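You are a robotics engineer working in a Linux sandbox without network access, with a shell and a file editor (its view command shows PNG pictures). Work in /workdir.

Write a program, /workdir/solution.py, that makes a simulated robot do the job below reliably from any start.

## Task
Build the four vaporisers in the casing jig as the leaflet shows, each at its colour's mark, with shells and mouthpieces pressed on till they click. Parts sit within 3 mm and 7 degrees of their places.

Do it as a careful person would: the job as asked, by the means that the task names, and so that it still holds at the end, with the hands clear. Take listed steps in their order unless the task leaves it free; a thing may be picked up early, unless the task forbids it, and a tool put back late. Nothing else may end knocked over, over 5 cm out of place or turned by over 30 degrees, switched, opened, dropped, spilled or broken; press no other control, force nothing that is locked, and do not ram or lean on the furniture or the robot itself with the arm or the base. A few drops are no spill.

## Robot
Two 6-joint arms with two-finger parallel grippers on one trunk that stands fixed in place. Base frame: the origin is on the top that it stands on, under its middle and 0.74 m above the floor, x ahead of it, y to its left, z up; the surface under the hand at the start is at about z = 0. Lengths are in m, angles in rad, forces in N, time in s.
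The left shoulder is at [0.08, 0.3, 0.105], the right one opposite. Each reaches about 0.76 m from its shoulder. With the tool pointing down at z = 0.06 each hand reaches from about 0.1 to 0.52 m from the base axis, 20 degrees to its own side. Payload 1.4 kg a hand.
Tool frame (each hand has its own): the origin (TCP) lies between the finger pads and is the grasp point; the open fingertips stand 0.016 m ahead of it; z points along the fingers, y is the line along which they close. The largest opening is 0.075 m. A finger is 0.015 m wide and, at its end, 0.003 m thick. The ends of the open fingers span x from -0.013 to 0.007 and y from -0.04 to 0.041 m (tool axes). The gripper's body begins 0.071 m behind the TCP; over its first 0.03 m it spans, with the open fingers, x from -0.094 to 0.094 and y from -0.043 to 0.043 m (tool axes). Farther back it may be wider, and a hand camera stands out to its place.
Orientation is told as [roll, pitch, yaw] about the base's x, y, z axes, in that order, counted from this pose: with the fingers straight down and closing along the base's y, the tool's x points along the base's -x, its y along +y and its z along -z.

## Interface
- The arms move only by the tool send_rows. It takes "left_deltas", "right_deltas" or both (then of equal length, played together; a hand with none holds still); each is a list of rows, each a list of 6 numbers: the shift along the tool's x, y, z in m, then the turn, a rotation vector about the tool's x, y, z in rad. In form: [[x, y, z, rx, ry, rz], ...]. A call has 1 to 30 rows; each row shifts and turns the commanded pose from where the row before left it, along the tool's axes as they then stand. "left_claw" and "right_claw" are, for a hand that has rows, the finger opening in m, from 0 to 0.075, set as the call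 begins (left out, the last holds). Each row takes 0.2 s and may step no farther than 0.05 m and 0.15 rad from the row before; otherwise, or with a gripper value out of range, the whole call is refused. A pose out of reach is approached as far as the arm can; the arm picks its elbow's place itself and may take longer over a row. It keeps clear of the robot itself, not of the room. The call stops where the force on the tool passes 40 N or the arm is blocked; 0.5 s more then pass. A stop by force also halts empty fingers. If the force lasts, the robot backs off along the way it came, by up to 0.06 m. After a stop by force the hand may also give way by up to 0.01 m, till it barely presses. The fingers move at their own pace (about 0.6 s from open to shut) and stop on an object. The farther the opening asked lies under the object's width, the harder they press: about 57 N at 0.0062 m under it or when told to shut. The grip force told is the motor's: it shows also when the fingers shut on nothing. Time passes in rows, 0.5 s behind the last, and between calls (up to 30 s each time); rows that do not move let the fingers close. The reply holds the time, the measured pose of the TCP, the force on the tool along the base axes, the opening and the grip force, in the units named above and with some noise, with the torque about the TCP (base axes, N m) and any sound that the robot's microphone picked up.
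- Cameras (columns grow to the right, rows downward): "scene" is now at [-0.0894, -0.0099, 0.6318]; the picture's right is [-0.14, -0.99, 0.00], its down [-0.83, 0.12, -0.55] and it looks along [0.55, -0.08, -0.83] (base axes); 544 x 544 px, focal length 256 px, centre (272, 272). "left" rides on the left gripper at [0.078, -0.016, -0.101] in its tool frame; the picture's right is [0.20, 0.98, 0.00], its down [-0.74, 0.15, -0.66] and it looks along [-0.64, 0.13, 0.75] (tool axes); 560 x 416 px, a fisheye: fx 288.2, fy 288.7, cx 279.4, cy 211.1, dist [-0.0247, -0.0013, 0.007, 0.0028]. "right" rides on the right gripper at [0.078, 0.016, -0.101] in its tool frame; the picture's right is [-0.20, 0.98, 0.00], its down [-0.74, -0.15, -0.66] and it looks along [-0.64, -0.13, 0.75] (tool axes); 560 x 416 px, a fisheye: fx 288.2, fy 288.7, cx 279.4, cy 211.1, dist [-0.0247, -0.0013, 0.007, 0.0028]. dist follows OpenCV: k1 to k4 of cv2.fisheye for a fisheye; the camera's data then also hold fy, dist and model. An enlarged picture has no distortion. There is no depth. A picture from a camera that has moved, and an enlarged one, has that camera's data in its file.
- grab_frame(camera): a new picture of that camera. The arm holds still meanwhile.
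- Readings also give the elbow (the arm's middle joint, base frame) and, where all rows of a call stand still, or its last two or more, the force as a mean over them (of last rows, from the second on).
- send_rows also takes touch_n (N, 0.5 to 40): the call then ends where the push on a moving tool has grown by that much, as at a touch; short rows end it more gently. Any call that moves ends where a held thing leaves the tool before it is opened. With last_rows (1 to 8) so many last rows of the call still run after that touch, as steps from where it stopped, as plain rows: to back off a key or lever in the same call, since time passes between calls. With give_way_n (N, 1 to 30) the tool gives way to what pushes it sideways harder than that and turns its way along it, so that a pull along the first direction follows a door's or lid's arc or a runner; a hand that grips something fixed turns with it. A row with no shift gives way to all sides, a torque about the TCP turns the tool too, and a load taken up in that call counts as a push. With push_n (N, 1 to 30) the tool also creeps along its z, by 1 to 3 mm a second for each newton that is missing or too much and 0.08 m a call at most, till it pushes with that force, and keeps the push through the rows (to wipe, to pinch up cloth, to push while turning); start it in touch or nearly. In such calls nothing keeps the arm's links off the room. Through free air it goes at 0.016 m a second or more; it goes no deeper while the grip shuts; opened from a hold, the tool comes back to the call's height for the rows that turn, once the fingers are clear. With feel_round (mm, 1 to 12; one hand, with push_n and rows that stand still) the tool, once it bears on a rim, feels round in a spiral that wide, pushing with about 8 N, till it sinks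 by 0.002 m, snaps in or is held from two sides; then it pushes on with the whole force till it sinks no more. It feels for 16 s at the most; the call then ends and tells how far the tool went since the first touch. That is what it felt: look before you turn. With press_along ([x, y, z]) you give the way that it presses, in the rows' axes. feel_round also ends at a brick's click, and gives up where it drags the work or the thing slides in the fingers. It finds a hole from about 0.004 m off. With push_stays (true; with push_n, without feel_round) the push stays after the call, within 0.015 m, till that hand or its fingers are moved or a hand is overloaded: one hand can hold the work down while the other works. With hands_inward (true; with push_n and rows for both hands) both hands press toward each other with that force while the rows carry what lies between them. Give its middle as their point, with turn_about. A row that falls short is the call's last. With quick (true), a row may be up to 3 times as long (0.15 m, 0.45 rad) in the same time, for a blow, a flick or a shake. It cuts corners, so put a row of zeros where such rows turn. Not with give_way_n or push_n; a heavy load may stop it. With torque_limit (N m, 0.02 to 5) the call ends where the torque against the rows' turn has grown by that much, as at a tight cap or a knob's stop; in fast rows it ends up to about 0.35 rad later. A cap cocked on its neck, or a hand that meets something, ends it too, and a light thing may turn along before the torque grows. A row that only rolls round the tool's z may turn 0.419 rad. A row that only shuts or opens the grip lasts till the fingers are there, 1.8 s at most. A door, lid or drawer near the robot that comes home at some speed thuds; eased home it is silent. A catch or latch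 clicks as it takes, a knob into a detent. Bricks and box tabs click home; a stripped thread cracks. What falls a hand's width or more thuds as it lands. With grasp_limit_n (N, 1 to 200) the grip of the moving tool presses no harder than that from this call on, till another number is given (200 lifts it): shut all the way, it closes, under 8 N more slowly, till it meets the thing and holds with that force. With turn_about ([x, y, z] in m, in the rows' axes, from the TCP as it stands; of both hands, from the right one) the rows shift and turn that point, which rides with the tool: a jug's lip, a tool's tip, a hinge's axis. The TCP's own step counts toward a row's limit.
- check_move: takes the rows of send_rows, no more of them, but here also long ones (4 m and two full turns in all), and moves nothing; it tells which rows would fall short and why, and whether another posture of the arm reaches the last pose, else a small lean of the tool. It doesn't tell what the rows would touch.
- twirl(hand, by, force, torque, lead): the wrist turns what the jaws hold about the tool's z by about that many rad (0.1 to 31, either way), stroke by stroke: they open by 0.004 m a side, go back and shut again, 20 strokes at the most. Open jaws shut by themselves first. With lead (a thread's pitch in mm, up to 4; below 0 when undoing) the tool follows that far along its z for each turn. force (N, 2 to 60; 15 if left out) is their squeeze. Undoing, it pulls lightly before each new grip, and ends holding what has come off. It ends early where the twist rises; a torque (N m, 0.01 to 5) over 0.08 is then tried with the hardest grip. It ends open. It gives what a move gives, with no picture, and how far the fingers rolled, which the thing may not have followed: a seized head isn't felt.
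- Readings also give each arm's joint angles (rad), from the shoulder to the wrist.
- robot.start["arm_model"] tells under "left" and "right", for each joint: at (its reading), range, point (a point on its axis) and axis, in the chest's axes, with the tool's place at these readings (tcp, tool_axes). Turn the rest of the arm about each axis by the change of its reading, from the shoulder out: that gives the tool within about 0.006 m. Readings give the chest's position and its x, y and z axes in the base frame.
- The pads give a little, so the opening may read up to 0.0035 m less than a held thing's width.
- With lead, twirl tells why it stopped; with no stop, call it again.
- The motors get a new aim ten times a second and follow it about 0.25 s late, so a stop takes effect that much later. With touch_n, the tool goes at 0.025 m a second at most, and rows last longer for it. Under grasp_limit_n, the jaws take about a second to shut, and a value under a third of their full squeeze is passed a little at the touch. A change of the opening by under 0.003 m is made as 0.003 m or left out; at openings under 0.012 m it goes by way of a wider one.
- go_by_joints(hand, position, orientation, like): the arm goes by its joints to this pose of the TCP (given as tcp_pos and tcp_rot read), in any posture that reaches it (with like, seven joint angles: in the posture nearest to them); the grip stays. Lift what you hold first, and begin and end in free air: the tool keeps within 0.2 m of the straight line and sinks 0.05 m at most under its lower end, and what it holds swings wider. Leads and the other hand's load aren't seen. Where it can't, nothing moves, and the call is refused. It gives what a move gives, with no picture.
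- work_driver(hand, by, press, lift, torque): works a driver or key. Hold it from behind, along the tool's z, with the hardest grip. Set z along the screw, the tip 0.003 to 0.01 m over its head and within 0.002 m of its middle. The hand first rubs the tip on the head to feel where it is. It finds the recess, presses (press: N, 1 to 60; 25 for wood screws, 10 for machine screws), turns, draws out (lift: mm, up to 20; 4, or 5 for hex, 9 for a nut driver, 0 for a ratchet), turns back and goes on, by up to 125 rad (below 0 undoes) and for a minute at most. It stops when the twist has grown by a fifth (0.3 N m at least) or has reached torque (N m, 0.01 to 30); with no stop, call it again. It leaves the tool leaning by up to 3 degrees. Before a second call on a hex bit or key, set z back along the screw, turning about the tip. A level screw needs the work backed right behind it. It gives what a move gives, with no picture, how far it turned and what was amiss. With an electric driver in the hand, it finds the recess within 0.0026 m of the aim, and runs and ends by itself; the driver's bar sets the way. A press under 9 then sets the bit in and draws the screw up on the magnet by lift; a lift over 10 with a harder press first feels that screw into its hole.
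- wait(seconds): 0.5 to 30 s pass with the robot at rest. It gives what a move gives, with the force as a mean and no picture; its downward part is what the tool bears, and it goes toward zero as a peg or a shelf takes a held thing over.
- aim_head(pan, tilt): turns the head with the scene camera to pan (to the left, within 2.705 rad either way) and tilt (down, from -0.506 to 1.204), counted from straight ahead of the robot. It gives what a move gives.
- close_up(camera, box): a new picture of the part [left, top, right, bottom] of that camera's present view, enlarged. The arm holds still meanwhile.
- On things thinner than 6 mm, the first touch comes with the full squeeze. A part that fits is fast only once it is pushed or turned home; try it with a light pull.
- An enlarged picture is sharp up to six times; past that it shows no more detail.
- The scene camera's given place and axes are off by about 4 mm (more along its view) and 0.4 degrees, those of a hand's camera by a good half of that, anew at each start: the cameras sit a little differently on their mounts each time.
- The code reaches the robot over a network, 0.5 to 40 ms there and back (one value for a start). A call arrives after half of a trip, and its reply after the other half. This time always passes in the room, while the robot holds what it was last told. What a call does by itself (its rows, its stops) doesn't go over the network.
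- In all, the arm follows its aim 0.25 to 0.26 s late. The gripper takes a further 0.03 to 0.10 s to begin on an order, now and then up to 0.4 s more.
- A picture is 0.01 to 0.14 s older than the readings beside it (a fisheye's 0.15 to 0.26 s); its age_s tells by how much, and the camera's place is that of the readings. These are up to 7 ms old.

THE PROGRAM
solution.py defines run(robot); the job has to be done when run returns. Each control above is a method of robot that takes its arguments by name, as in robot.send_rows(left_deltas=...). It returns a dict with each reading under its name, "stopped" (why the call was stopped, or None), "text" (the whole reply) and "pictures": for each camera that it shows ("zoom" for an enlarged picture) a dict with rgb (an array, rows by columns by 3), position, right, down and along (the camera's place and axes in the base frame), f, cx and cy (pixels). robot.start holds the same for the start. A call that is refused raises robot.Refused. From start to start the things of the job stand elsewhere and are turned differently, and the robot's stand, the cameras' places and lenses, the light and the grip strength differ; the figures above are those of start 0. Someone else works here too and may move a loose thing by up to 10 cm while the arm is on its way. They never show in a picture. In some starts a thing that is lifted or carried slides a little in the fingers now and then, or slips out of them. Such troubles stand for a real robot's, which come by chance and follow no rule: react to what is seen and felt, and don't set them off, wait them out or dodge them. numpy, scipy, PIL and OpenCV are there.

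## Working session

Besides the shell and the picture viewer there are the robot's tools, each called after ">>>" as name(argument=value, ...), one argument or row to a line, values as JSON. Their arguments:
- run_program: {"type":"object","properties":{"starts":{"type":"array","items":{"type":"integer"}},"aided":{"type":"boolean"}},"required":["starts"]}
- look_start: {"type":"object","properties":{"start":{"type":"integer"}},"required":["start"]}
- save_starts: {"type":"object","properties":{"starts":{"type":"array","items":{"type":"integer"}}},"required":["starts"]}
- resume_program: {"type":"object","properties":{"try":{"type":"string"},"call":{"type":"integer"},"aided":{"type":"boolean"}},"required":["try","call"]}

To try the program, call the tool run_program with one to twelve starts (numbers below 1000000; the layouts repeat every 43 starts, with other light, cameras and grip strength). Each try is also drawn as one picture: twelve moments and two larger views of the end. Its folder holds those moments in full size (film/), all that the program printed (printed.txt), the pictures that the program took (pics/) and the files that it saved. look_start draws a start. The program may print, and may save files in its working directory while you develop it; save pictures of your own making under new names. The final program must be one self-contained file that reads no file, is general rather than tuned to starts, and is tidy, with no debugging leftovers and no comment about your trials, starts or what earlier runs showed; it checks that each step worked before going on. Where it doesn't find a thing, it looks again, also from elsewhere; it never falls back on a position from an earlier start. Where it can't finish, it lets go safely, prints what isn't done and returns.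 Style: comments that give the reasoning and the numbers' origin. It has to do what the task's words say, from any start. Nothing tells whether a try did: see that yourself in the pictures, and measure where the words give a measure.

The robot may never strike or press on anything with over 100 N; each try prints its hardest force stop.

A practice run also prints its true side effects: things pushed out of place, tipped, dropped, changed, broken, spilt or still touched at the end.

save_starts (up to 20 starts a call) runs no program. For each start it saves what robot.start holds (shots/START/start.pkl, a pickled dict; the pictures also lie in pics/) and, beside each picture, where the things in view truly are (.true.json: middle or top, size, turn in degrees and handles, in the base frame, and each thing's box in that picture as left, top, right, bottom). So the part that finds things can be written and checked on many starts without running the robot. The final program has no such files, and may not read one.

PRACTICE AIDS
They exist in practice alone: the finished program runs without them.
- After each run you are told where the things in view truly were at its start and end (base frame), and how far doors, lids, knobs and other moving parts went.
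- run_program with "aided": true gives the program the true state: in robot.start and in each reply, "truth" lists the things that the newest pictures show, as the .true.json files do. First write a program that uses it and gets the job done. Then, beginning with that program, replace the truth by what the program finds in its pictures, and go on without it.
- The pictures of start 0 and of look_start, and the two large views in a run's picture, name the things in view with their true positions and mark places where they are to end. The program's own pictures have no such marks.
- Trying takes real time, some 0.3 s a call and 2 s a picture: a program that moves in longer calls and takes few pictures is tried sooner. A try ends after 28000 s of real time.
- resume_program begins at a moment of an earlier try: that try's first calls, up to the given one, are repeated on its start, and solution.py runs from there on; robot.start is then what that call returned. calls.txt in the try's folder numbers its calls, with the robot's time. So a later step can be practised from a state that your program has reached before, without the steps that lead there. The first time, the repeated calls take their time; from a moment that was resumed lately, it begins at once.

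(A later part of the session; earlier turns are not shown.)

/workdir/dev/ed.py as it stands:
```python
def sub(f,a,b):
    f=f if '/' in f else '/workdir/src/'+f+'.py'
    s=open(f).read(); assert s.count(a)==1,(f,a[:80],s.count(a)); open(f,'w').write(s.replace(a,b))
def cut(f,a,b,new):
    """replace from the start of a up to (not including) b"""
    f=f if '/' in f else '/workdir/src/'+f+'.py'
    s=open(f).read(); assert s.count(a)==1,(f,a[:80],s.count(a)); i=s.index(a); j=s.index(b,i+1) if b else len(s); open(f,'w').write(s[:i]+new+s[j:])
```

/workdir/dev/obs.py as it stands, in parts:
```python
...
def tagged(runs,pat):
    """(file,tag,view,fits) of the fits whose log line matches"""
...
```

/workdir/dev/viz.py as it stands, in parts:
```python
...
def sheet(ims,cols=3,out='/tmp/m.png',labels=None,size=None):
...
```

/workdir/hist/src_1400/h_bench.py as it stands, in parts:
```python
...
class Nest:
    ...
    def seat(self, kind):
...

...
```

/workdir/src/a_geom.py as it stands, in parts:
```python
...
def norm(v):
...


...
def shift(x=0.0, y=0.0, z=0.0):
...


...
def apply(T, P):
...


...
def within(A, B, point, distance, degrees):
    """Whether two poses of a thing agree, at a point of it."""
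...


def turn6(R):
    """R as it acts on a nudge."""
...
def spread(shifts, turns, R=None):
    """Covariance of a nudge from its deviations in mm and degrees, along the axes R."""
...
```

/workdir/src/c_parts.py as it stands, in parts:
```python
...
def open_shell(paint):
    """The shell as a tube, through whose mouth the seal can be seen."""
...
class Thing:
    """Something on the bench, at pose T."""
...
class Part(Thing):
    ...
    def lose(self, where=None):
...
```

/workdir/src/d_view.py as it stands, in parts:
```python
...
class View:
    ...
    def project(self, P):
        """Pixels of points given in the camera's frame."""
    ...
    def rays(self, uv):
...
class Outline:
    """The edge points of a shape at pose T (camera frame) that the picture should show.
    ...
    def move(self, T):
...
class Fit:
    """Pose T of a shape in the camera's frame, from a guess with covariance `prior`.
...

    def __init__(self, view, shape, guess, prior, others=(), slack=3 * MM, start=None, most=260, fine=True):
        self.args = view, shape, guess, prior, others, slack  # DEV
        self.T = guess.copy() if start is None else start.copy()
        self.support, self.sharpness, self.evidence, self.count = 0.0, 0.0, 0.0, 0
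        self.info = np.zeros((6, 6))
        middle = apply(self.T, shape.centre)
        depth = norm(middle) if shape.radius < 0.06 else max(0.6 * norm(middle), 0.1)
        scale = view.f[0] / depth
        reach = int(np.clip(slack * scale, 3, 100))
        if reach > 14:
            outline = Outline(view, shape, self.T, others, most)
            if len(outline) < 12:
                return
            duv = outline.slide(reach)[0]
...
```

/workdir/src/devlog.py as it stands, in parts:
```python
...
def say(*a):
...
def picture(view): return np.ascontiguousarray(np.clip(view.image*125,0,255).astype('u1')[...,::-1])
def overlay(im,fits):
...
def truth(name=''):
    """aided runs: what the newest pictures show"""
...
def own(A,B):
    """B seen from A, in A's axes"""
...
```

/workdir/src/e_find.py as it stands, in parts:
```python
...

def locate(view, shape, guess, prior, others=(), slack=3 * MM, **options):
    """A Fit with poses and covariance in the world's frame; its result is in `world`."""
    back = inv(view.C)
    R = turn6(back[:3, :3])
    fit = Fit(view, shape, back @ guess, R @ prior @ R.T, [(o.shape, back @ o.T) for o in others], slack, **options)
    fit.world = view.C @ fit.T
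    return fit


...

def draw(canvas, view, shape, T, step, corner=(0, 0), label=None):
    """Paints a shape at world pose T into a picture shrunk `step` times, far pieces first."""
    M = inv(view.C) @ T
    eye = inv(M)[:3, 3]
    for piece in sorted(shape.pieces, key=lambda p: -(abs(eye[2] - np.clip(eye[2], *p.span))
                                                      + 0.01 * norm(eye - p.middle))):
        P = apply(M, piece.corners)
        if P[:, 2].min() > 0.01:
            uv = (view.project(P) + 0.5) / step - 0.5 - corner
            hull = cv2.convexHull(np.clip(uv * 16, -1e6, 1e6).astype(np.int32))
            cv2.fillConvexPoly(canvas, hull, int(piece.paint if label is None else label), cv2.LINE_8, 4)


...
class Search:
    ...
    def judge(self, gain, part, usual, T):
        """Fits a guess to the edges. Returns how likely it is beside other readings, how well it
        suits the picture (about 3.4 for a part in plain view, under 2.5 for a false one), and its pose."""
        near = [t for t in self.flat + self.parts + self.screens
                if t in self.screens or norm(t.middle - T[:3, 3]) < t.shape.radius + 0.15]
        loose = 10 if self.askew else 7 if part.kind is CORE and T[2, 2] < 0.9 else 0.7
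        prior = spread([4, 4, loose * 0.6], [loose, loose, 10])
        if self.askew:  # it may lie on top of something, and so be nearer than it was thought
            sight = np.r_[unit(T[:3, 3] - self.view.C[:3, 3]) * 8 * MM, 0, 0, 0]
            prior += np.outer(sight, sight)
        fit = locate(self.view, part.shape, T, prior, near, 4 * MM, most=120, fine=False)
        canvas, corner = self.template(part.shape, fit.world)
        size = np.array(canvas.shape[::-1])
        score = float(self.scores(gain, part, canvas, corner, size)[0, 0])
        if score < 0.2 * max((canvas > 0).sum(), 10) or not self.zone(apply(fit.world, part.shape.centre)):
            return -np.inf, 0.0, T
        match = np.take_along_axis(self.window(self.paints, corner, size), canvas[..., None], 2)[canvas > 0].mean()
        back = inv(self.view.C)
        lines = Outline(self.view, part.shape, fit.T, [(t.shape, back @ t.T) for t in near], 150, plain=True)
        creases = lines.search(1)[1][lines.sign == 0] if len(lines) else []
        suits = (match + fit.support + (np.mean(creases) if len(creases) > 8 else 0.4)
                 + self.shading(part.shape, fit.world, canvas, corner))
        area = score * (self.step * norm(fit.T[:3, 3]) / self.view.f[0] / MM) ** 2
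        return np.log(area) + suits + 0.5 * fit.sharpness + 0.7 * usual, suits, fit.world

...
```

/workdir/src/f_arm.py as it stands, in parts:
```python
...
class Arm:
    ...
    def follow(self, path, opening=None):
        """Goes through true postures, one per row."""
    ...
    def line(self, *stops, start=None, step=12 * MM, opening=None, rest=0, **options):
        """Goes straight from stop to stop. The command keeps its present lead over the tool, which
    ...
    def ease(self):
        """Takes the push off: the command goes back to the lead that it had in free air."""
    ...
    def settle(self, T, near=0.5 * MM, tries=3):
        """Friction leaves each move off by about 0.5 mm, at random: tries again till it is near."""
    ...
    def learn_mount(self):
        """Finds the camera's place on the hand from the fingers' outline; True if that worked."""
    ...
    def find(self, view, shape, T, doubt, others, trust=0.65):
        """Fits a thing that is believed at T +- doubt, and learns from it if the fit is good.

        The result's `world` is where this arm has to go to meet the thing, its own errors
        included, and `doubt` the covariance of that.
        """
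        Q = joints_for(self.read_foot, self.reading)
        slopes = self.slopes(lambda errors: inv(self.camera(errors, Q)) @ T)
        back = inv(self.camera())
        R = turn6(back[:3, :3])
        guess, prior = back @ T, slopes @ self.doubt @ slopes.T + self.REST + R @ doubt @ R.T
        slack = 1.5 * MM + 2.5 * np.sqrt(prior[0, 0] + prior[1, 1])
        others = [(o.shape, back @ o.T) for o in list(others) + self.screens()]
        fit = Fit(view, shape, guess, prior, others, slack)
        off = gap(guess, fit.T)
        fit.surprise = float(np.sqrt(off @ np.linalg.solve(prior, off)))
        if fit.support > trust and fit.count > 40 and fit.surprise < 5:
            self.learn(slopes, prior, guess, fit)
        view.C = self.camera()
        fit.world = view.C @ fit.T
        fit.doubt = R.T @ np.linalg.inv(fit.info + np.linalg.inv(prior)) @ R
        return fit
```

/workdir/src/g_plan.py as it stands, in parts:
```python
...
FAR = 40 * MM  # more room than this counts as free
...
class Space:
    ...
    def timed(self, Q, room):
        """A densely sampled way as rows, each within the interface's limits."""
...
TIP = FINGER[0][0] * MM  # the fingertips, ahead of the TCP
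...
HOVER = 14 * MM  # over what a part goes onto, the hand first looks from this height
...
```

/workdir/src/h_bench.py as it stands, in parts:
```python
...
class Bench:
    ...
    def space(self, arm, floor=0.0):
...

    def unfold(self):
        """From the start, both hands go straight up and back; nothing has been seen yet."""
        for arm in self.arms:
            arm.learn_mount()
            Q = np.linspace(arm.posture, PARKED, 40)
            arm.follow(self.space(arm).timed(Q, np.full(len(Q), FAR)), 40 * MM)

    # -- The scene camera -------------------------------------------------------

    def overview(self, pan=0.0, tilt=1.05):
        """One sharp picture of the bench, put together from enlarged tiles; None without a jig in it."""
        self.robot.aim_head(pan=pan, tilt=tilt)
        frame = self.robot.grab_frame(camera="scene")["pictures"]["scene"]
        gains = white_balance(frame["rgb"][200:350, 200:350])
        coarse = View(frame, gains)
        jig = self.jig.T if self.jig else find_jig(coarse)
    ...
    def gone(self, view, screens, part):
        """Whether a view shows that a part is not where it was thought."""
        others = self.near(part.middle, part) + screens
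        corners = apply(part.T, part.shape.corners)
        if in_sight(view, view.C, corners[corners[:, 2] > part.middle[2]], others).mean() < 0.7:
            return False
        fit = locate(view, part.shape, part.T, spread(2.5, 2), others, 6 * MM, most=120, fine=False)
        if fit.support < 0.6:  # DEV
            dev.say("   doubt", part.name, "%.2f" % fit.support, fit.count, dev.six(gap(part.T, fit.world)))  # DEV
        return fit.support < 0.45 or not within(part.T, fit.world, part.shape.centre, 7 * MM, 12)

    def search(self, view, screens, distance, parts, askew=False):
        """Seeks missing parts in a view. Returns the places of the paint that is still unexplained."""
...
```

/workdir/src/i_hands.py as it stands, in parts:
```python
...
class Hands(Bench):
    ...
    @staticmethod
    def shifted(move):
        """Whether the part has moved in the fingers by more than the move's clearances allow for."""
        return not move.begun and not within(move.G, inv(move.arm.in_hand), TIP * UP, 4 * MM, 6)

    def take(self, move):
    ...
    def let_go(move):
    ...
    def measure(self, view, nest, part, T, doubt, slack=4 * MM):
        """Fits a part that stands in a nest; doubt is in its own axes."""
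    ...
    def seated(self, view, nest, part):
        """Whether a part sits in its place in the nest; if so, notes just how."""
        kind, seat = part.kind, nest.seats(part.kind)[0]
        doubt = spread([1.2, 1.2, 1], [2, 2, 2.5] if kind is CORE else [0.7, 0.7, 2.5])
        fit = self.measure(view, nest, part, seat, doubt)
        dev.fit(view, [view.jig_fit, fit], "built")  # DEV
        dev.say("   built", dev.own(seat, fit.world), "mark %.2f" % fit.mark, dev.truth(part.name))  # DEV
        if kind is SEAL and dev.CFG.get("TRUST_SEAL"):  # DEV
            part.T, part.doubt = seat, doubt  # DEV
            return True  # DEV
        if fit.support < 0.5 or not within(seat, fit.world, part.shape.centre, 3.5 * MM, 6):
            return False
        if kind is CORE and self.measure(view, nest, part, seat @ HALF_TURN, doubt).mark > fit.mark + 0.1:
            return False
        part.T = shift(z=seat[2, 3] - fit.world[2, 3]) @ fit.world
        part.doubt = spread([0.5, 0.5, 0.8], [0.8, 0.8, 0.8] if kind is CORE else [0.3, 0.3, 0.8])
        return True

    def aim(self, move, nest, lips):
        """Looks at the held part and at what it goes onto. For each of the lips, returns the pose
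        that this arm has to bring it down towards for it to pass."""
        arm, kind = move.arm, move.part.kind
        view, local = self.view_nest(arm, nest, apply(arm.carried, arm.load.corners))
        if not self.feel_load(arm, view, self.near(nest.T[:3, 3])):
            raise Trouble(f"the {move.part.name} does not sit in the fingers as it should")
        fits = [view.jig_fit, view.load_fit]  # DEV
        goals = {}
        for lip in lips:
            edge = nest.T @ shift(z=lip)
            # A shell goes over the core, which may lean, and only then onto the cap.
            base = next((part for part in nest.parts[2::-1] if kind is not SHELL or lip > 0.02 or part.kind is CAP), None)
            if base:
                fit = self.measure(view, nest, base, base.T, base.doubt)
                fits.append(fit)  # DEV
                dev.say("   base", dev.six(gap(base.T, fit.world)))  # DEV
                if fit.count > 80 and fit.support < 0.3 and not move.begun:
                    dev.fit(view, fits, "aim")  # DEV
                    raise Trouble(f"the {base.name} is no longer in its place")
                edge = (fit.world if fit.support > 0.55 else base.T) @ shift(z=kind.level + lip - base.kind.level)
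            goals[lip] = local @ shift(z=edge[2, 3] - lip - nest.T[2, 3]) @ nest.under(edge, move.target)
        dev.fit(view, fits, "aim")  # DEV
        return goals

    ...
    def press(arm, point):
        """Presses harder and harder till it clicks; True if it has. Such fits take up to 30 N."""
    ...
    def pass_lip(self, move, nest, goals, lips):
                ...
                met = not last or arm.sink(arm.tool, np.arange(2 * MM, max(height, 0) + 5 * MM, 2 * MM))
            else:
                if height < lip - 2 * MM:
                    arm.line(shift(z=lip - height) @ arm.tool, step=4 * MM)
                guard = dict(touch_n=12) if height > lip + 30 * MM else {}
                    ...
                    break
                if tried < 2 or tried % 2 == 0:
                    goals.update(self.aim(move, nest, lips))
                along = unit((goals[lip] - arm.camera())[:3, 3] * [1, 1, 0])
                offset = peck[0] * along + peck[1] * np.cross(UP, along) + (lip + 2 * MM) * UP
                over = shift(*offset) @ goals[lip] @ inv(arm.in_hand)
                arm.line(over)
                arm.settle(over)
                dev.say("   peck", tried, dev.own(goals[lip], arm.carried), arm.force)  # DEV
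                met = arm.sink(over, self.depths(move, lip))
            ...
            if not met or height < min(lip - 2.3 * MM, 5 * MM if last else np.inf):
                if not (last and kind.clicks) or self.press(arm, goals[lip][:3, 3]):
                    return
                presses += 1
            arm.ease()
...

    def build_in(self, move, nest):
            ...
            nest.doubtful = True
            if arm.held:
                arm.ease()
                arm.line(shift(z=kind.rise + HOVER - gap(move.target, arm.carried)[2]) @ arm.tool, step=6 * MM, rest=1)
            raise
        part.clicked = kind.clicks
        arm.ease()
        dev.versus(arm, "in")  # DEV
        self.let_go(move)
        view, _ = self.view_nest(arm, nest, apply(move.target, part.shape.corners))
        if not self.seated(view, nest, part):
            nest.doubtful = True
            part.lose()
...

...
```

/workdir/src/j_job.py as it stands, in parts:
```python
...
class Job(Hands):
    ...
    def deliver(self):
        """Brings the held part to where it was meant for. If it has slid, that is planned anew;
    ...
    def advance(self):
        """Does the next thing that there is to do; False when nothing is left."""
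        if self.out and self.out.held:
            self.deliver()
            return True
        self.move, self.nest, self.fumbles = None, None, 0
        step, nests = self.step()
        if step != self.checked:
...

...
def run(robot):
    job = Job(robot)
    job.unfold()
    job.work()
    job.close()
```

View /tmp/m.png

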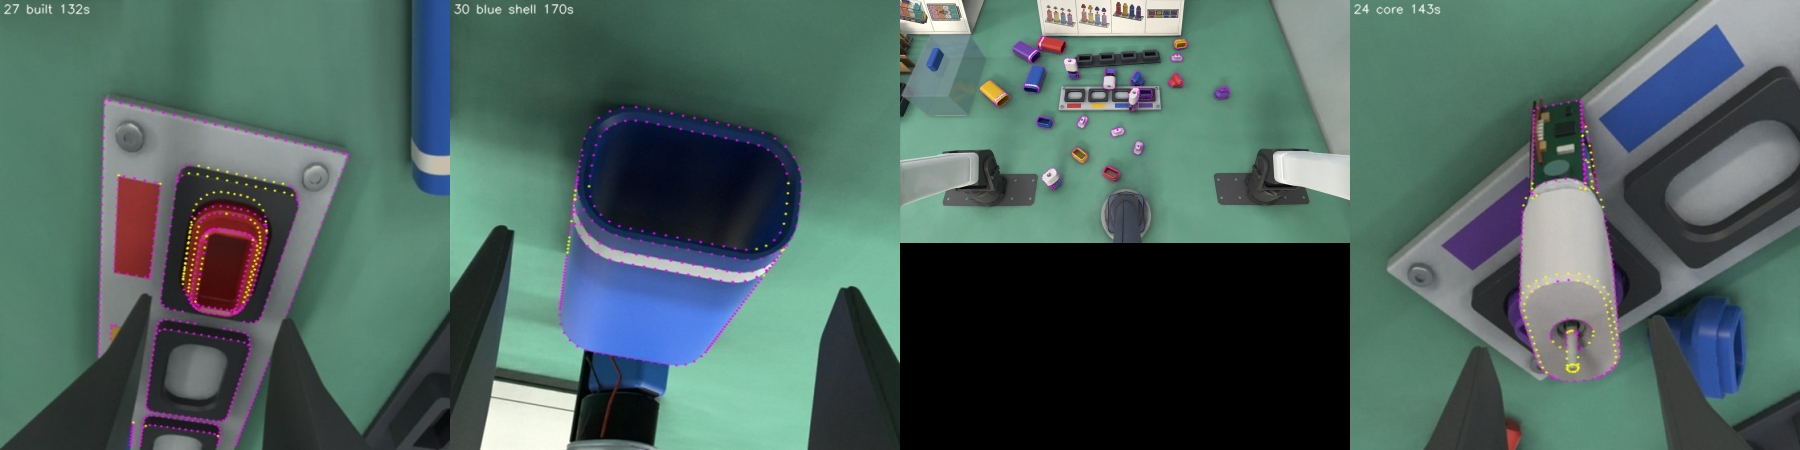

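```bash
cd /workdir; export OMP_NUM_THREADS=1 OPENBLAS_NUM_THREADS=1; cat >> src/d_view.py <<'E'


def best_fit(view, shape, guess, prior, others=(), slack=3 * MM, start=None):
    """A wide search can end on a neighbouring edge; then one that keeps nearer does better."""
    fit = Fit(view, shape, guess, prior, others, slack, start)
    for narrow in (2.2 * MM, 1 * MM):
        if fit.support < 0.85 and narrow < slack:
            fit = max(fit, Fit(view, shape, guess, prior, others, narrow, start), key=lambda f: f.evidence)
    return fit
E
cd dev; python3 - <<'E'
from obs import *
from i_hands import *
import collections,time
R=collections.defaultdict(list)
for f,tag,view,fits in tagged([11,14,15,16],r'\|(?!held|calib|fingers|on its)'):
    for k,F in enumerate(fits):
        if not hasattr(F,'args') or (tag=='aim' and k==1): continue
        a=F.args; A=Fit(*a); B=best_fit(*a)
        kind=next((K.name for K in STEPS if a[1] in K.shapes.values()),'jig' if a[1] is JIG else '?')
        R[tag if tag in('aim','built') else 'loose',kind].append((A.support,B.support,norm(gap(A.T,B.T)[:3])*1e3))
for k,v in sorted(R.items()):
    v=np.array(v); print(k,len(v),np.percentile(v[:,0],[0,10,50]).round(2),np.percentile(v[:,1],[0,10,50]).round(2),'changed',(v[:,2]>.5).sum())
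E
```

```text
('aim', 'core') 49 [0.53 0.6  0.78] [0.54 0.6  0.78] changed 1
('aim', 'end cap') 64 [0.51 0.76 0.87] [0.53 0.79 0.87] changed 4
('aim', 'jig') 160 [0.84 0.96 0.98] [0.84 0.96 0.98] changed 0
('aim', 'mouthpiece') 14 [0.49 0.52 0.89] [0.51 0.54 0.89] changed 3
('aim', 'shell') 68 [0.5  0.75 0.9 ] [0.4  0.76 0.9 ] changed 1
('aim', 'top seal') 21 [0.29 0.38 0.56] [0.45 0.48 0.57] changed 5
('built', 'core') 14 [0.32 0.46 0.63] [0.32 0.46 0.62] changed 1
('built', 'end cap') 13 [0.49 0.53 0.9 ] [0.81 0.85 0.9 ] changed 4
('built', 'jig') 38 [0.87 0.93 0.97] [0.87 0.93 0.97] changed 0
('built', 'mouthpiece') 7 [0.13 0.13 0.86] [0.13 0.14 0.86] changed 0
('built', 'shell') 11 [0.23 0.81 0.88] [0.23 0.8  0.88] changed 0
('built', 'top seal') 10 [0.   0.   0.39] [0.   0.07 0.43] changed 2
('loose', 'core') 17 [0.72 0.78 0.83] [0.7  0.78 0.84] changed 0
('loose', 'end cap') 24 [0.07 0.77 0.9 ] [0.07 0.78 0.9 ] changed 0
('loose', 'jig') 17 [0.94 0.97 0.99] [0.94 0.97 0.99] changed 0
('loose', 'mouthpiece') 68 [0.08 0.78 0.91] [0.1  0.78 0.91] changed 2
('loose', 'shell') 47 [0.33 0.82 0.95] [0.33 0.87 0.95] changed 2
('loose', 'top seal') 16 [0.58 0.59 0.92] [0.57 0.61 0.92] changed 1
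```

```bash
cd /workdir/dev; export OMP_NUM_THREADS=1 OPENBLAS_NUM_THREADS=1; python3 - <<'E'
from obs import *
from i_hands import *
import viz
ims=[]
for f,tag,view,fits in tagged([11,14,16],r'core\|built'):
    F=fits[1]; a=list(F.args); R=turn6(a[2][:3,:3]); a[3]=R@spread([.8,.6,.5],[.5,.5,1.5])@R.T; B=best_fit(*a)
    im=dev.overlay(dev.picture(view),[B]); uv=view.project(apply(B.T,a[1].corners)); lo=np.maximum(uv.min(0)-25,0).astype(int); hi=(uv.max(0)+25).astype(int); c=(lo+hi)//2; h=max(hi-lo)//2
    im=cv2.getRectSubPix(im,(int(2*h),int(2*h)),(float(c[0]),float(c[1]))); im=cv2.resize(im,(450,450),interpolation=cv2.INTER_CUBIC)
    cv2.putText(im,'%s %.2f %.2f'%(f[:11],F.support,B.support),(4,18),0,.6,(255,255,255),1); ims.append(im); print(f,dev.own(a[2],B.T))
viz.sheet(ims[:12],4,size=450)
E
```

```text
Traceback (most recent call last):
  File "<stdin>", line 6, in <module>
IndexError: list index out of range
```

View /tmp/m.png

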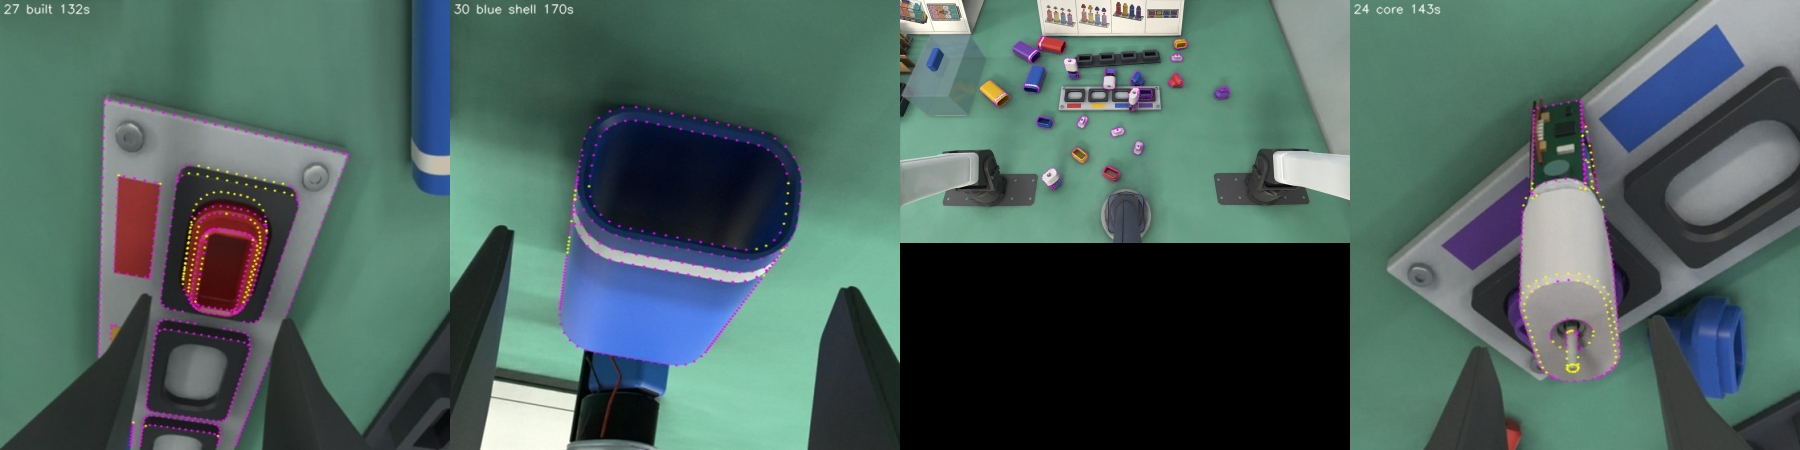

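```bash
cd /workdir/dev; export OMP_NUM_THREADS=1 OPENBLAS_NUM_THREADS=1; cat > builtcore.py <<'E'
from obs import *
from i_hands import *
import viz
ims=[]
for f,tag,view,fits in tagged([int(x) for x in sys.argv[1].split(',')],r'core\|built'):
    F=fits[-1]; a=list(F.args)
    if a[1] is not CORE.shapes[WHITE]: continue
    R=turn6(a[2][:3,:3]); a[3]=R@spread([.8,.6,.5],[.5,.5,1.5])@R.T; B=best_fit(*a)
    im=dev.overlay(dev.picture(view),[B]); uv=view.project(apply(B.T,a[1].corners)); lo=np.maximum(uv.min(0)-25,0).astype(int); hi=(uv.max(0)+25).astype(int); c=(lo+hi)//2; h=max(hi-lo)//2
    im=cv2.getRectSubPix(im,(int(2*h),int(2*h)),(float(c[0]),float(c[1]))); im=cv2.resize(im,(450,450),interpolation=cv2.INTER_CUBIC)
    cv2.putText(im,'%s %.2f %.2f'%(f[:11],F.support,B.support),(4,18),0,.6,(255,255,255),1); ims.append(im); print(f,dev.own(a[2],B.T),'%.2f'%B.support)
viz.sheet(ims[:12],4,size=450)
E
python3 builtcore.py 11,14,16
```

```text
011_start0/fits/032.pkl (-0.1 0.2 0.7)mm (0.5 -0.3 0.4)deg 0.65
011_start10/fits/038.pkl (0.3 2.2 0.9)mm (-0.2 0.1 0.5)deg 0.83
011_start11/fits/033.pkl (-1.5 2.0 1.2)mm (-0.2 -0.8 0.3)deg 0.77
011_start2/fits/034.pkl (1.8 1.2 0.9)mm (0.7 0.4 -0.8)deg 0.67
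014_start0/fits/035.pkl (-0.2 -0.5 0.3)mm (0.3 -0.2 -0.4)deg 0.62
014_start10/fits/034.pkl (-0.2 -0.0 0.1)mm (0.3 -0.3 1.0)deg 0.82
014_start11/fits/035.pkl (0.4 0.4 0.2)mm (0.3 -0.1 1.9)deg 0.62
016_start0/fits/029.pkl (0.3 -0.4 0.1)mm (0.2 0.0 -0.4)deg 0.63
016_start10/fits/030.pkl (0.8 0.7 0.0)mm (0.3 0.2 0.6)deg 0.58
016_start11/fits/034.pkl (-0.3 0.2 -0.0)mm (0.4 -0.2 -0.4)deg 0.64
016_start2/fits/028.pkl (0.3 -0.6 0.2)mm (0.4 -0.0 0.4)deg 0.56
016_start2/fits/048.pkl (0.3 0.3 0.2)mm (0.1 -0.1 0.2)deg 0.55
```

View /tmp/m.png

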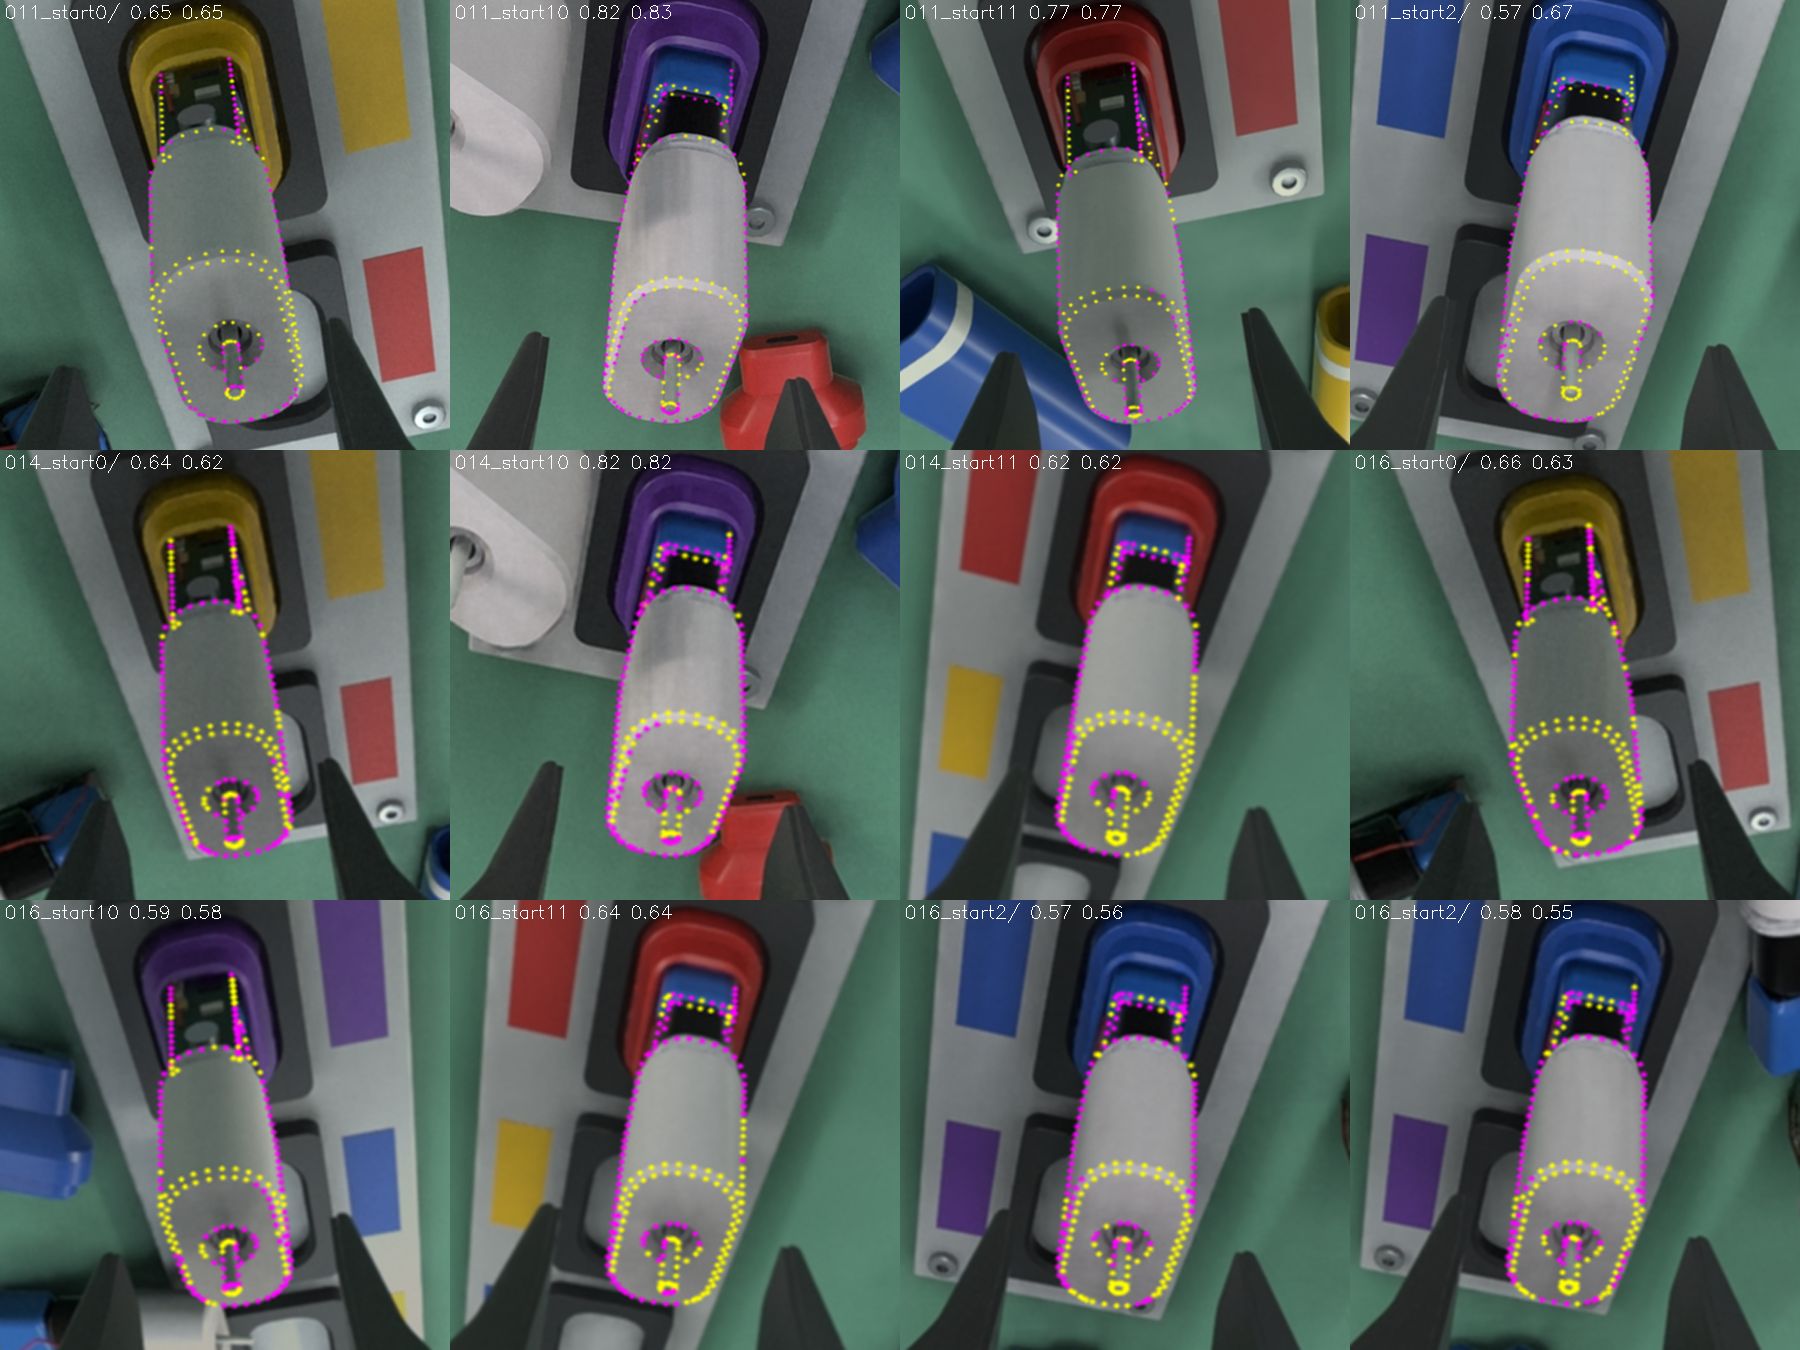

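```bash
cd /workdir; export OMP_NUM_THREADS=1 OPENBLAS_NUM_THREADS=1; python3 - <<'E'
import sys; sys.path[:0]=['dev','src']
from ed import *
sub('d_view','''slack=3 * MM, start=None, most=260, fine=True):''','''slack=3 * MM, start=None, fine=True):''')
sub('d_view','''        self.info = np.zeros((6, 6))
''','''        self.info, most = np.zeros((6, 6)), 260 if fine else 120
''')
sub('e_find','''def locate(view, shape, guess, prior, others=(), slack=3 * MM, **options):''','''def locate(view, shape, guess, prior, others=(), slack=3 * MM, fine=True):''')
sub('e_find','''    fit = Fit(view, shape, back @ guess, R @ prior @ R.T, [(o.shape, back @ o.T) for o in others], slack, **options)
''','''    task = view, shape, back @ guess, R @ prior @ R.T, [(o.shape, back @ o.T) for o in others], slack
    fit = best_fit(*task) if fine else Fit(*task, fine=False)
''')
sub('e_find','4 * MM, most=120, fine=False)','4 * MM, fine=False)')
sub('h_bench','6 * MM, most=120, fine=False)','6 * MM, fine=False)')
sub('f_arm','fit = Fit(view, shape, guess, prior, others, slack)','fit = best_fit(view, shape, guess, prior, others, slack)')
cut('i_hands','        doubt = spread([1.2, 1.2, 1], [2, 2, 2.5]','    def aim(','''        doubt = spread([0.8, 0.6, 0.8], [0.6, 0.6, 1.5]) if kind is CORE else spread(1, [0.7, 0.7, 2.5])
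        fit = self.measure(view, nest, part, seat, doubt)
        dev.fit(view, [view.jig_fit, fit], "built")  # DEV
        dev.say("   built", dev.own(seat, fit.world), "mark %.2f" % fit.mark, dev.truth(part.name))  # DEV
        # Much of a core's outline is white on white.
        if fit.support < (0.42 if kind is CORE else 0.5) or not within(seat, fit.world, part.shape.centre, 3.5 * MM, 6):
            return False
        if kind is CORE and fit.mark < max(self.measure(view, nest, part, seat @ HALF_TURN, doubt).mark - 0.1, -0.5):
            return False
        part.T = shift(z=seat[2, 3] - fit.world[2, 3]) @ fit.world
        part.doubt = spread([0.5, 0.5, 0.8], [0.3, 0.3, 0.8])
        return True

''')
sub('i_hands','''                arm.line(over)
                arm.settle(over)
                dev.say("   peck"''','''                if arm.line(over):
                    break
                arm.settle(over)
                dev.say("   peck"''')
sub('i_hands','''                    goals.update(self.aim(move, nest, lips))
''','''                    goals.update(self.aim(move, nest, lips))
                    if self.shifted(move, 2):
                        break
''')
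sub('i_hands','''    def shifted(move):
        """Whether the part has moved in the fingers by more than the move's clearances allow for."""
        return not move.begun and not within(move.G, inv(move.arm.in_hand), TIP * UP, 4 * MM, 6)
''','''    def shifted(move, times=1):
        """Whether the part has moved in the fingers by more than the move's clearances allow for."""
        return not move.begun and not within(move.G, inv(move.arm.in_hand), TIP * UP, times * 4 * MM, times * 6)
''')
sub('i_hands','''                if not (last and kind.clicks) or self.press(arm, goals[lip][:3, 3]):
                    return
''','''                if not last and met:
                    arm.ease()
                if not (last and kind.clicks) or self.press(arm, goals[lip][:3, 3]):
                    return
''')
sub('i_hands','''            if arm.held:
                arm.ease()
                arm.line(shift(z=kind.rise + HOVER - gap(move.target, arm.carried)[2]) @ arm.tool, step=6 * MM, rest=1)
            raise
''','''            if arm.held:
                arm.ease()
                height = gap(move.target, arm.carried)[2]
                # Pulled off again, it might take the others along; let go, it finds its own way straight.
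                if kind.clicks and not move.begun and height < 0.8 * kind.lips[0] - 2 * MM:
                    self.let_go(move)
                    part.lose()
                else:
                    arm.line(shift(z=kind.rise + HOVER - height) @ arm.tool, step=6 * MM, rest=1)
            raise
''')
sub('e_find','''        match = np.take_along_axis(''','''        lowest = apply(fit.world, part.shape.corners)[:, 2].min()
        if lowest < 0:  # it only seems smaller than it is
            sight = fit.world[:3, 3] - self.view.C[:3, 3]
            fit.world = shift(*sight * -lowest / min(sight[2], -0.05)) @ fit.world
        match = np.take_along_axis(''')
sub('j_job','''    job = Job(robot)
    job.unfold()
''','''    job = Job(robot)
''')
sub('j_job','''        if self.out and self.out.held:
            self.deliver()
            return True
''','''        if self.out and self.out.held:
            self.deliver()
            return True
        self.unfold()
''')
cut('h_bench','    def unfold(self):','    # -- The scene camera','''    def unfold(self):
        """From the start, both hands go straight up and back; nothing has been seen yet."""
        for arm in self.arms:
            if self.jig is None and norm((arm.posture - PARKED) * REACH) > 0.05:
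                arm.learn_mount()
                Q = np.linspace(arm.posture, PARKED, 40)
                arm.follow(self.space(arm).timed(Q, np.full(len(Q), FAR)), 40 * MM)

''')
E
cd dev; python3 - <<'E'
from obs import *
from i_hands import *
for f,tag,view,fits in tagged([16],r'\|built'):
    F=fits[-1]; a=list(F.args)
    if a[1] is not CORE.shapes[WHITE]:
        # would a core be seen where there is only a cap?
        if a[1] not in CAP.shapes.values(): continue
        a[2]=a[2]@shift(z=3*MM); a[4]=a[4]+[(a[1],F.T)]; a[1]=CORE.shapes[WHITE]; tag='no core'
    R=turn6(a[2][:3,:3]); a[3]=R@spread([.8,.6,.8],[.6,.6,1.5])@R.T; B=best_fit(*a); print(f,tag,'%.2f'%B.support,dev.own(a[2],B.T))
E
cat plantest.py
```

```text
016_start0/fits/023.pkl no core 0.39 (-0.5 -0.7 -0.3)mm (0.1 -0.1 0.0)deg
016_start0/fits/029.pkl built 0.63 (0.4 -0.4 0.2)mm (0.2 0.0 -0.5)deg
016_start10/fits/022.pkl no core 0.20 (-0.4 -0.8 -0.2)mm (-0.4 -0.2 -0.7)deg
016_start10/fits/030.pkl built 0.59 (0.8 0.7 0.1)mm (0.3 0.3 0.6)deg
016_start11/fits/027.pkl no core 0.36 (0.0 -0.4 -0.4)mm (1.3 0.1 -0.2)deg
016_start11/fits/028.pkl no core 0.24 (0.5 -0.1 0.1)mm (0.2 0.1 -0.1)deg
016_start11/fits/034.pkl built 0.64 (-0.3 0.2 -0.0)mm (0.4 -0.3 -0.4)deg
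016_start2/fits/022.pkl no core 0.26 (-0.7 -0.4 -0.2)mm (0.4 -0.4 -0.0)deg
016_start2/fits/028.pkl built 0.56 (0.3 -0.6 0.3)mm (0.4 -0.1 0.4)deg
016_start2/fits/040.pkl built 0.48 (1.7 -0.0 -0.4)mm (-0.6 0.4 1.3)deg
016_start2/fits/041.pkl built 0.41 (-0.6 0.9 -0.1)mm (-0.7 -0.5 -0.4)deg
016_start2/fits/042.pkl no core 0.33 (-0.6 -0.7 -0.3)mm (-0.0 -0.5 0.8)deg
016_start2/fits/048.pkl built 0.57 (0.2 0.3 0.4)mm (0.2 -0.2 0.3)deg
import sys; sys.path.insert(0,'/workdir/src')
from g_plan import *
import pickle,time
np.set_printoptions(precision=2,suppress=True,linewidth=200)
class R: start=pickle.load(open('/workdir/shots/0/start.pkl','rb'))
arms=[Arm(R,h) for h in ('left','right')]
def fixtures(J,rack):
    return [Thing('jig',JIG,J),Thing('rack',RACK,rack),Thing('leaflet',LEAFLET,J@shift(0,0.212)),Thing('lid',LID,J@shift(-.42,.045)),
     Thing('wall',Shape([block(MIXED,0,900,100,1400)],spacing=1),J@shift(0.57,0)),Thing('wall',Shape([block(MIXED,0,900,1800,100)],spacing=1),J@shift(0,0.46)),
     Thing('pole',Shape([block(MIXED,0,45,110,110,54)],spacing=1),shift(0.005))]
for k in STEPS: t=time.time(); print(k.name,len(grips_of(k).G),round(time.time()-t,2),end='; ')
print()
for s in [int(a) for a in sys.argv[1:]]:
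    lay=pickle.load(open(f'/tmp/lay{s}.pkl','rb')); J=lay['J']; parts=new_parts()
    for p,T in zip(parts,lay['parts']): p.T=T
    fx=fixtures(J,lay['rack']); print('start',s,J[:2,3]); t=time.time()
    for kind in STEPS:
        out=[]
        for n,p in enumerate([p for p in parts if p.kind is kind]):
            seat=J@shift((n-1.5)*PITCH*MM,0,PLATE*MM+kind.level)
            txt=''
            for _ in range(4):
                if p.T is None: txt='none'; break
                m=Planner(arms,fx+[q for q in parts if q.T is not None],p,lambda P,m:True).to_seat([seat,seat@HALF_TURN][:1+kind.symmetric])
                if np.isinf(m.cost): txt+=' FAIL%s t%.0f'%(p.middle[:2],np.arccos(p.T[2,2])/DEG); break
                txt+='%s%.1f w%.0f a%.0f'%(m.arm.hand[0],m.cost,m.width/MM,np.arccos(-m.G[2,2])/DEG)
                if m.rest is None: break
                txt+='>t%.0f>'%(np.arccos(np.clip(m.target[2,2],-1,1))/DEG); p.T=m.rest
            p.T=seat; out.append(txt)
        print('  ',kind.name[:5],' | '.join(out))
    print('   time %.0f'%(time.time()-t))
```

```bash
cd /workdir; export OMP_NUM_THREADS=1 OPENBLAS_NUM_THREADS=1; python3 - <<'E'
import sys; sys.path[:0]=['dev','src']
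from ed import *
sub('e_find','''def draw(canvas''','''def shows_through(view, shape, fit, behind, others):
    """The share of a thing's edges that are seen although the fitted shape should hide them."""
    back = inv(view.C)
    lines = Outline(view, behind.shape, back @ behind.T, [(t.shape, back @ t.T) for t in others if t is not behind], 900)
    if len(lines) == 0:
        return 0.0
    hidden = np.all([np.isfinite(shape.hit(fit.T, view.rays(lines.uv + k * lines.normal))[0]) for k in (-6, 6)], axis=0)
    return (lines.search(2)[1][hidden] > 0.35).sum() / max(hidden.sum(), 10)


def draw(canvas''')
E
cd dev; python3 - <<'E'
from obs import *
from i_hands import *
for f,tag,view,fits in tagged([14,16],r'\|built'):
    F=fits[-1]; a=list(F.args); kind=next((K for K in STEPS if a[1] in K.shapes.values()),None)
    jig=next((Thing('',s,view.C@T) for s,T in a[4] if s is JIG),None)
    if kind is None or jig is None: continue
    def test(a,K):
        R=turn6(a[2][:3,:3]); a[3]=R@(spread([.8,.6,.8],[.6,.6,1.5]) if K is CORE else spread(1,[.7,.7,2.5]))@R.T; B=best_fit(*a)
        return '%-10s %.2f thru %.2f %s'%(K.name,B.support,shows_through(view,a[1],B,jig,[Thing('',s,view.C@T) for s,T in a[4] if s is not JIG]),'ok' if within(a[2],B.T,a[1].centre,3.5*MM,6) else 'far')
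    s=f[:11]+f[-8:-4]+' '+test(a,kind)
    if kind is not MOUTHPIECE:
        K=STEPS[STEPS.index(kind)+1]; paint=next(p for p in [int(x) for sh,T in [(a[1],0)]+a[4] for x in sh.paints[:1] if sh is a[1] or (norm(T[:3,3]-a[2][:3,3])<0.08 and len(sh.pieces) in(3,5,16))] if p in COLOURS) if K.coloured else WHITE
        own=open_shell(int(a[1].paints[0])) if K is SEAL else a[1]
        a[4]=a[4]+[(own,F.T)]; a[2]=a[2]@shift(z=K.level-kind.level); a[1]=K.shapes[paint]; s+='  | absent '+test(a,K)
    print(s)
E
```

```text
014_start0//023 end cap    0.91 thru 0.00 ok  | absent core       0.38 thru 1.00 ok
014_start0//035 core       0.62 thru 0.03 ok  | absent shell      0.17 thru 1.00 ok
014_start0//046 shell      0.95 thru 0.00 ok  | absent top seal   0.24 thru 0.00 ok
014_start0//056 top seal   0.35 thru 0.00 ok  | absent mouthpiece 0.31 thru 1.00 ok
014_start10/024 end cap    0.86 thru 0.00 ok  | absent core       0.26 thru 1.00 ok
014_start10/034 core       0.82 thru 0.00 ok  | absent shell      0.20 thru 0.40 ok
014_start10/049 shell      0.81 thru 0.00 ok  | absent top seal   0.34 thru 0.00 ok
014_start10/060 top seal   0.27 thru 0.00 ok  | absent mouthpiece 0.30 thru 0.00 ok
014_start10/070 mouthpiece 0.86 thru 0.10 ok
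014_start11/025 end cap    0.90 thru 0.00 ok  | absent core       0.33 thru 1.00 ok
014_start11/035 core       0.61 thru 0.00 ok  | absent shell      0.16 thru 0.98 ok
014_start11/050 shell      0.87 thru 0.00 ok  | absent top seal   0.32 thru 0.00 ok
014_start11/065 top seal   0.08 thru 0.00 ok  | absent mouthpiece 0.40 thru 0.00 ok
016_start0//023 end cap    0.92 thru 0.00 ok  | absent core       0.39 thru 1.00 ok
016_start0//029 core       0.63 thru 0.19 ok  | absent shell      0.15 thru 1.00 ok
016_start0//036 shell      0.88 thru 0.00 ok  | absent top seal   0.29 thru 0.00 far
016_start0//050 top seal   0.77 thru 0.00 ok  | absent mouthpiece 0.16 thru 0.10 ok
016_start0//060 mouthpiece 0.90 thru 0.20 ok
016_start10/022 end cap    0.87 thru 0.00 ok  | absent core       0.20 thru 1.00 ok
016_start10/030 core       0.59 thru 0.03 ok  | absent shell      0.25 thru 0.70 ok
016_start10/055 shell      0.82 thru 0.00 ok  | absent top seal   0.30 thru 0.00 ok
016_start10/062 top seal   0.77 thru 0.00 ok  | absent mouthpiece 0.43 thru 0.10 ok
016_start10/068 mouthpiece 0.81 thru 0.00 ok
016_start11/027 end cap    0.90 thru 0.00 ok  | absent core       0.36 thru 1.00 ok
016_start11/028 end cap    0.92 thru 0.00 ok  | absent core       0.24 thru 1.00 ok
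016_start11/034 core       0.64 thru 0.02 ok  | absent shell      0.24 thru 0.97 ok
016_start11/051 shell      0.88 thru 0.00 ok  | absent top seal   0.16 thru 0.00 ok
016_start11/058 top seal   0.82 thru 0.00 ok  | absent mouthpiece 0.39 thru 1.00 ok
016_start11/072 mouthpiece 0.91 thru 0.44 ok
016_start2//022 end cap    0.90 thru 0.00 ok  | absent core       0.26 thru 1.00 ok
016_start2//028 core       0.56 thru 0.03 ok  | absent shell      0.18 thru 0.94 ok
016_start2//040 core       0.48 thru 0.20 ok  | absent shell      0.60 thru 1.00 ok
016_start2//041 core       0.41 thru 0.60 ok  | absent shell      0.53 thru 1.00 ok
016_start2//042 end cap    0.82 thru 0.00 ok  | absent core       0.33 thru 0.60 ok
016_start2//048 core       0.57 thru 0.05 ok  | absent shell      0.15 thru 1.00 ok
016_start2//055 shell      0.89 thru 0.00 ok  | absent top seal   0.28 thru 0.00 ok
016_start2//062 top seal   0.86 thru 0.00 ok  | absent mouthpiece 0.37 thru 1.00 ok
016_start2//072 mouthpiece 0.91 thru 0.36 ok
```

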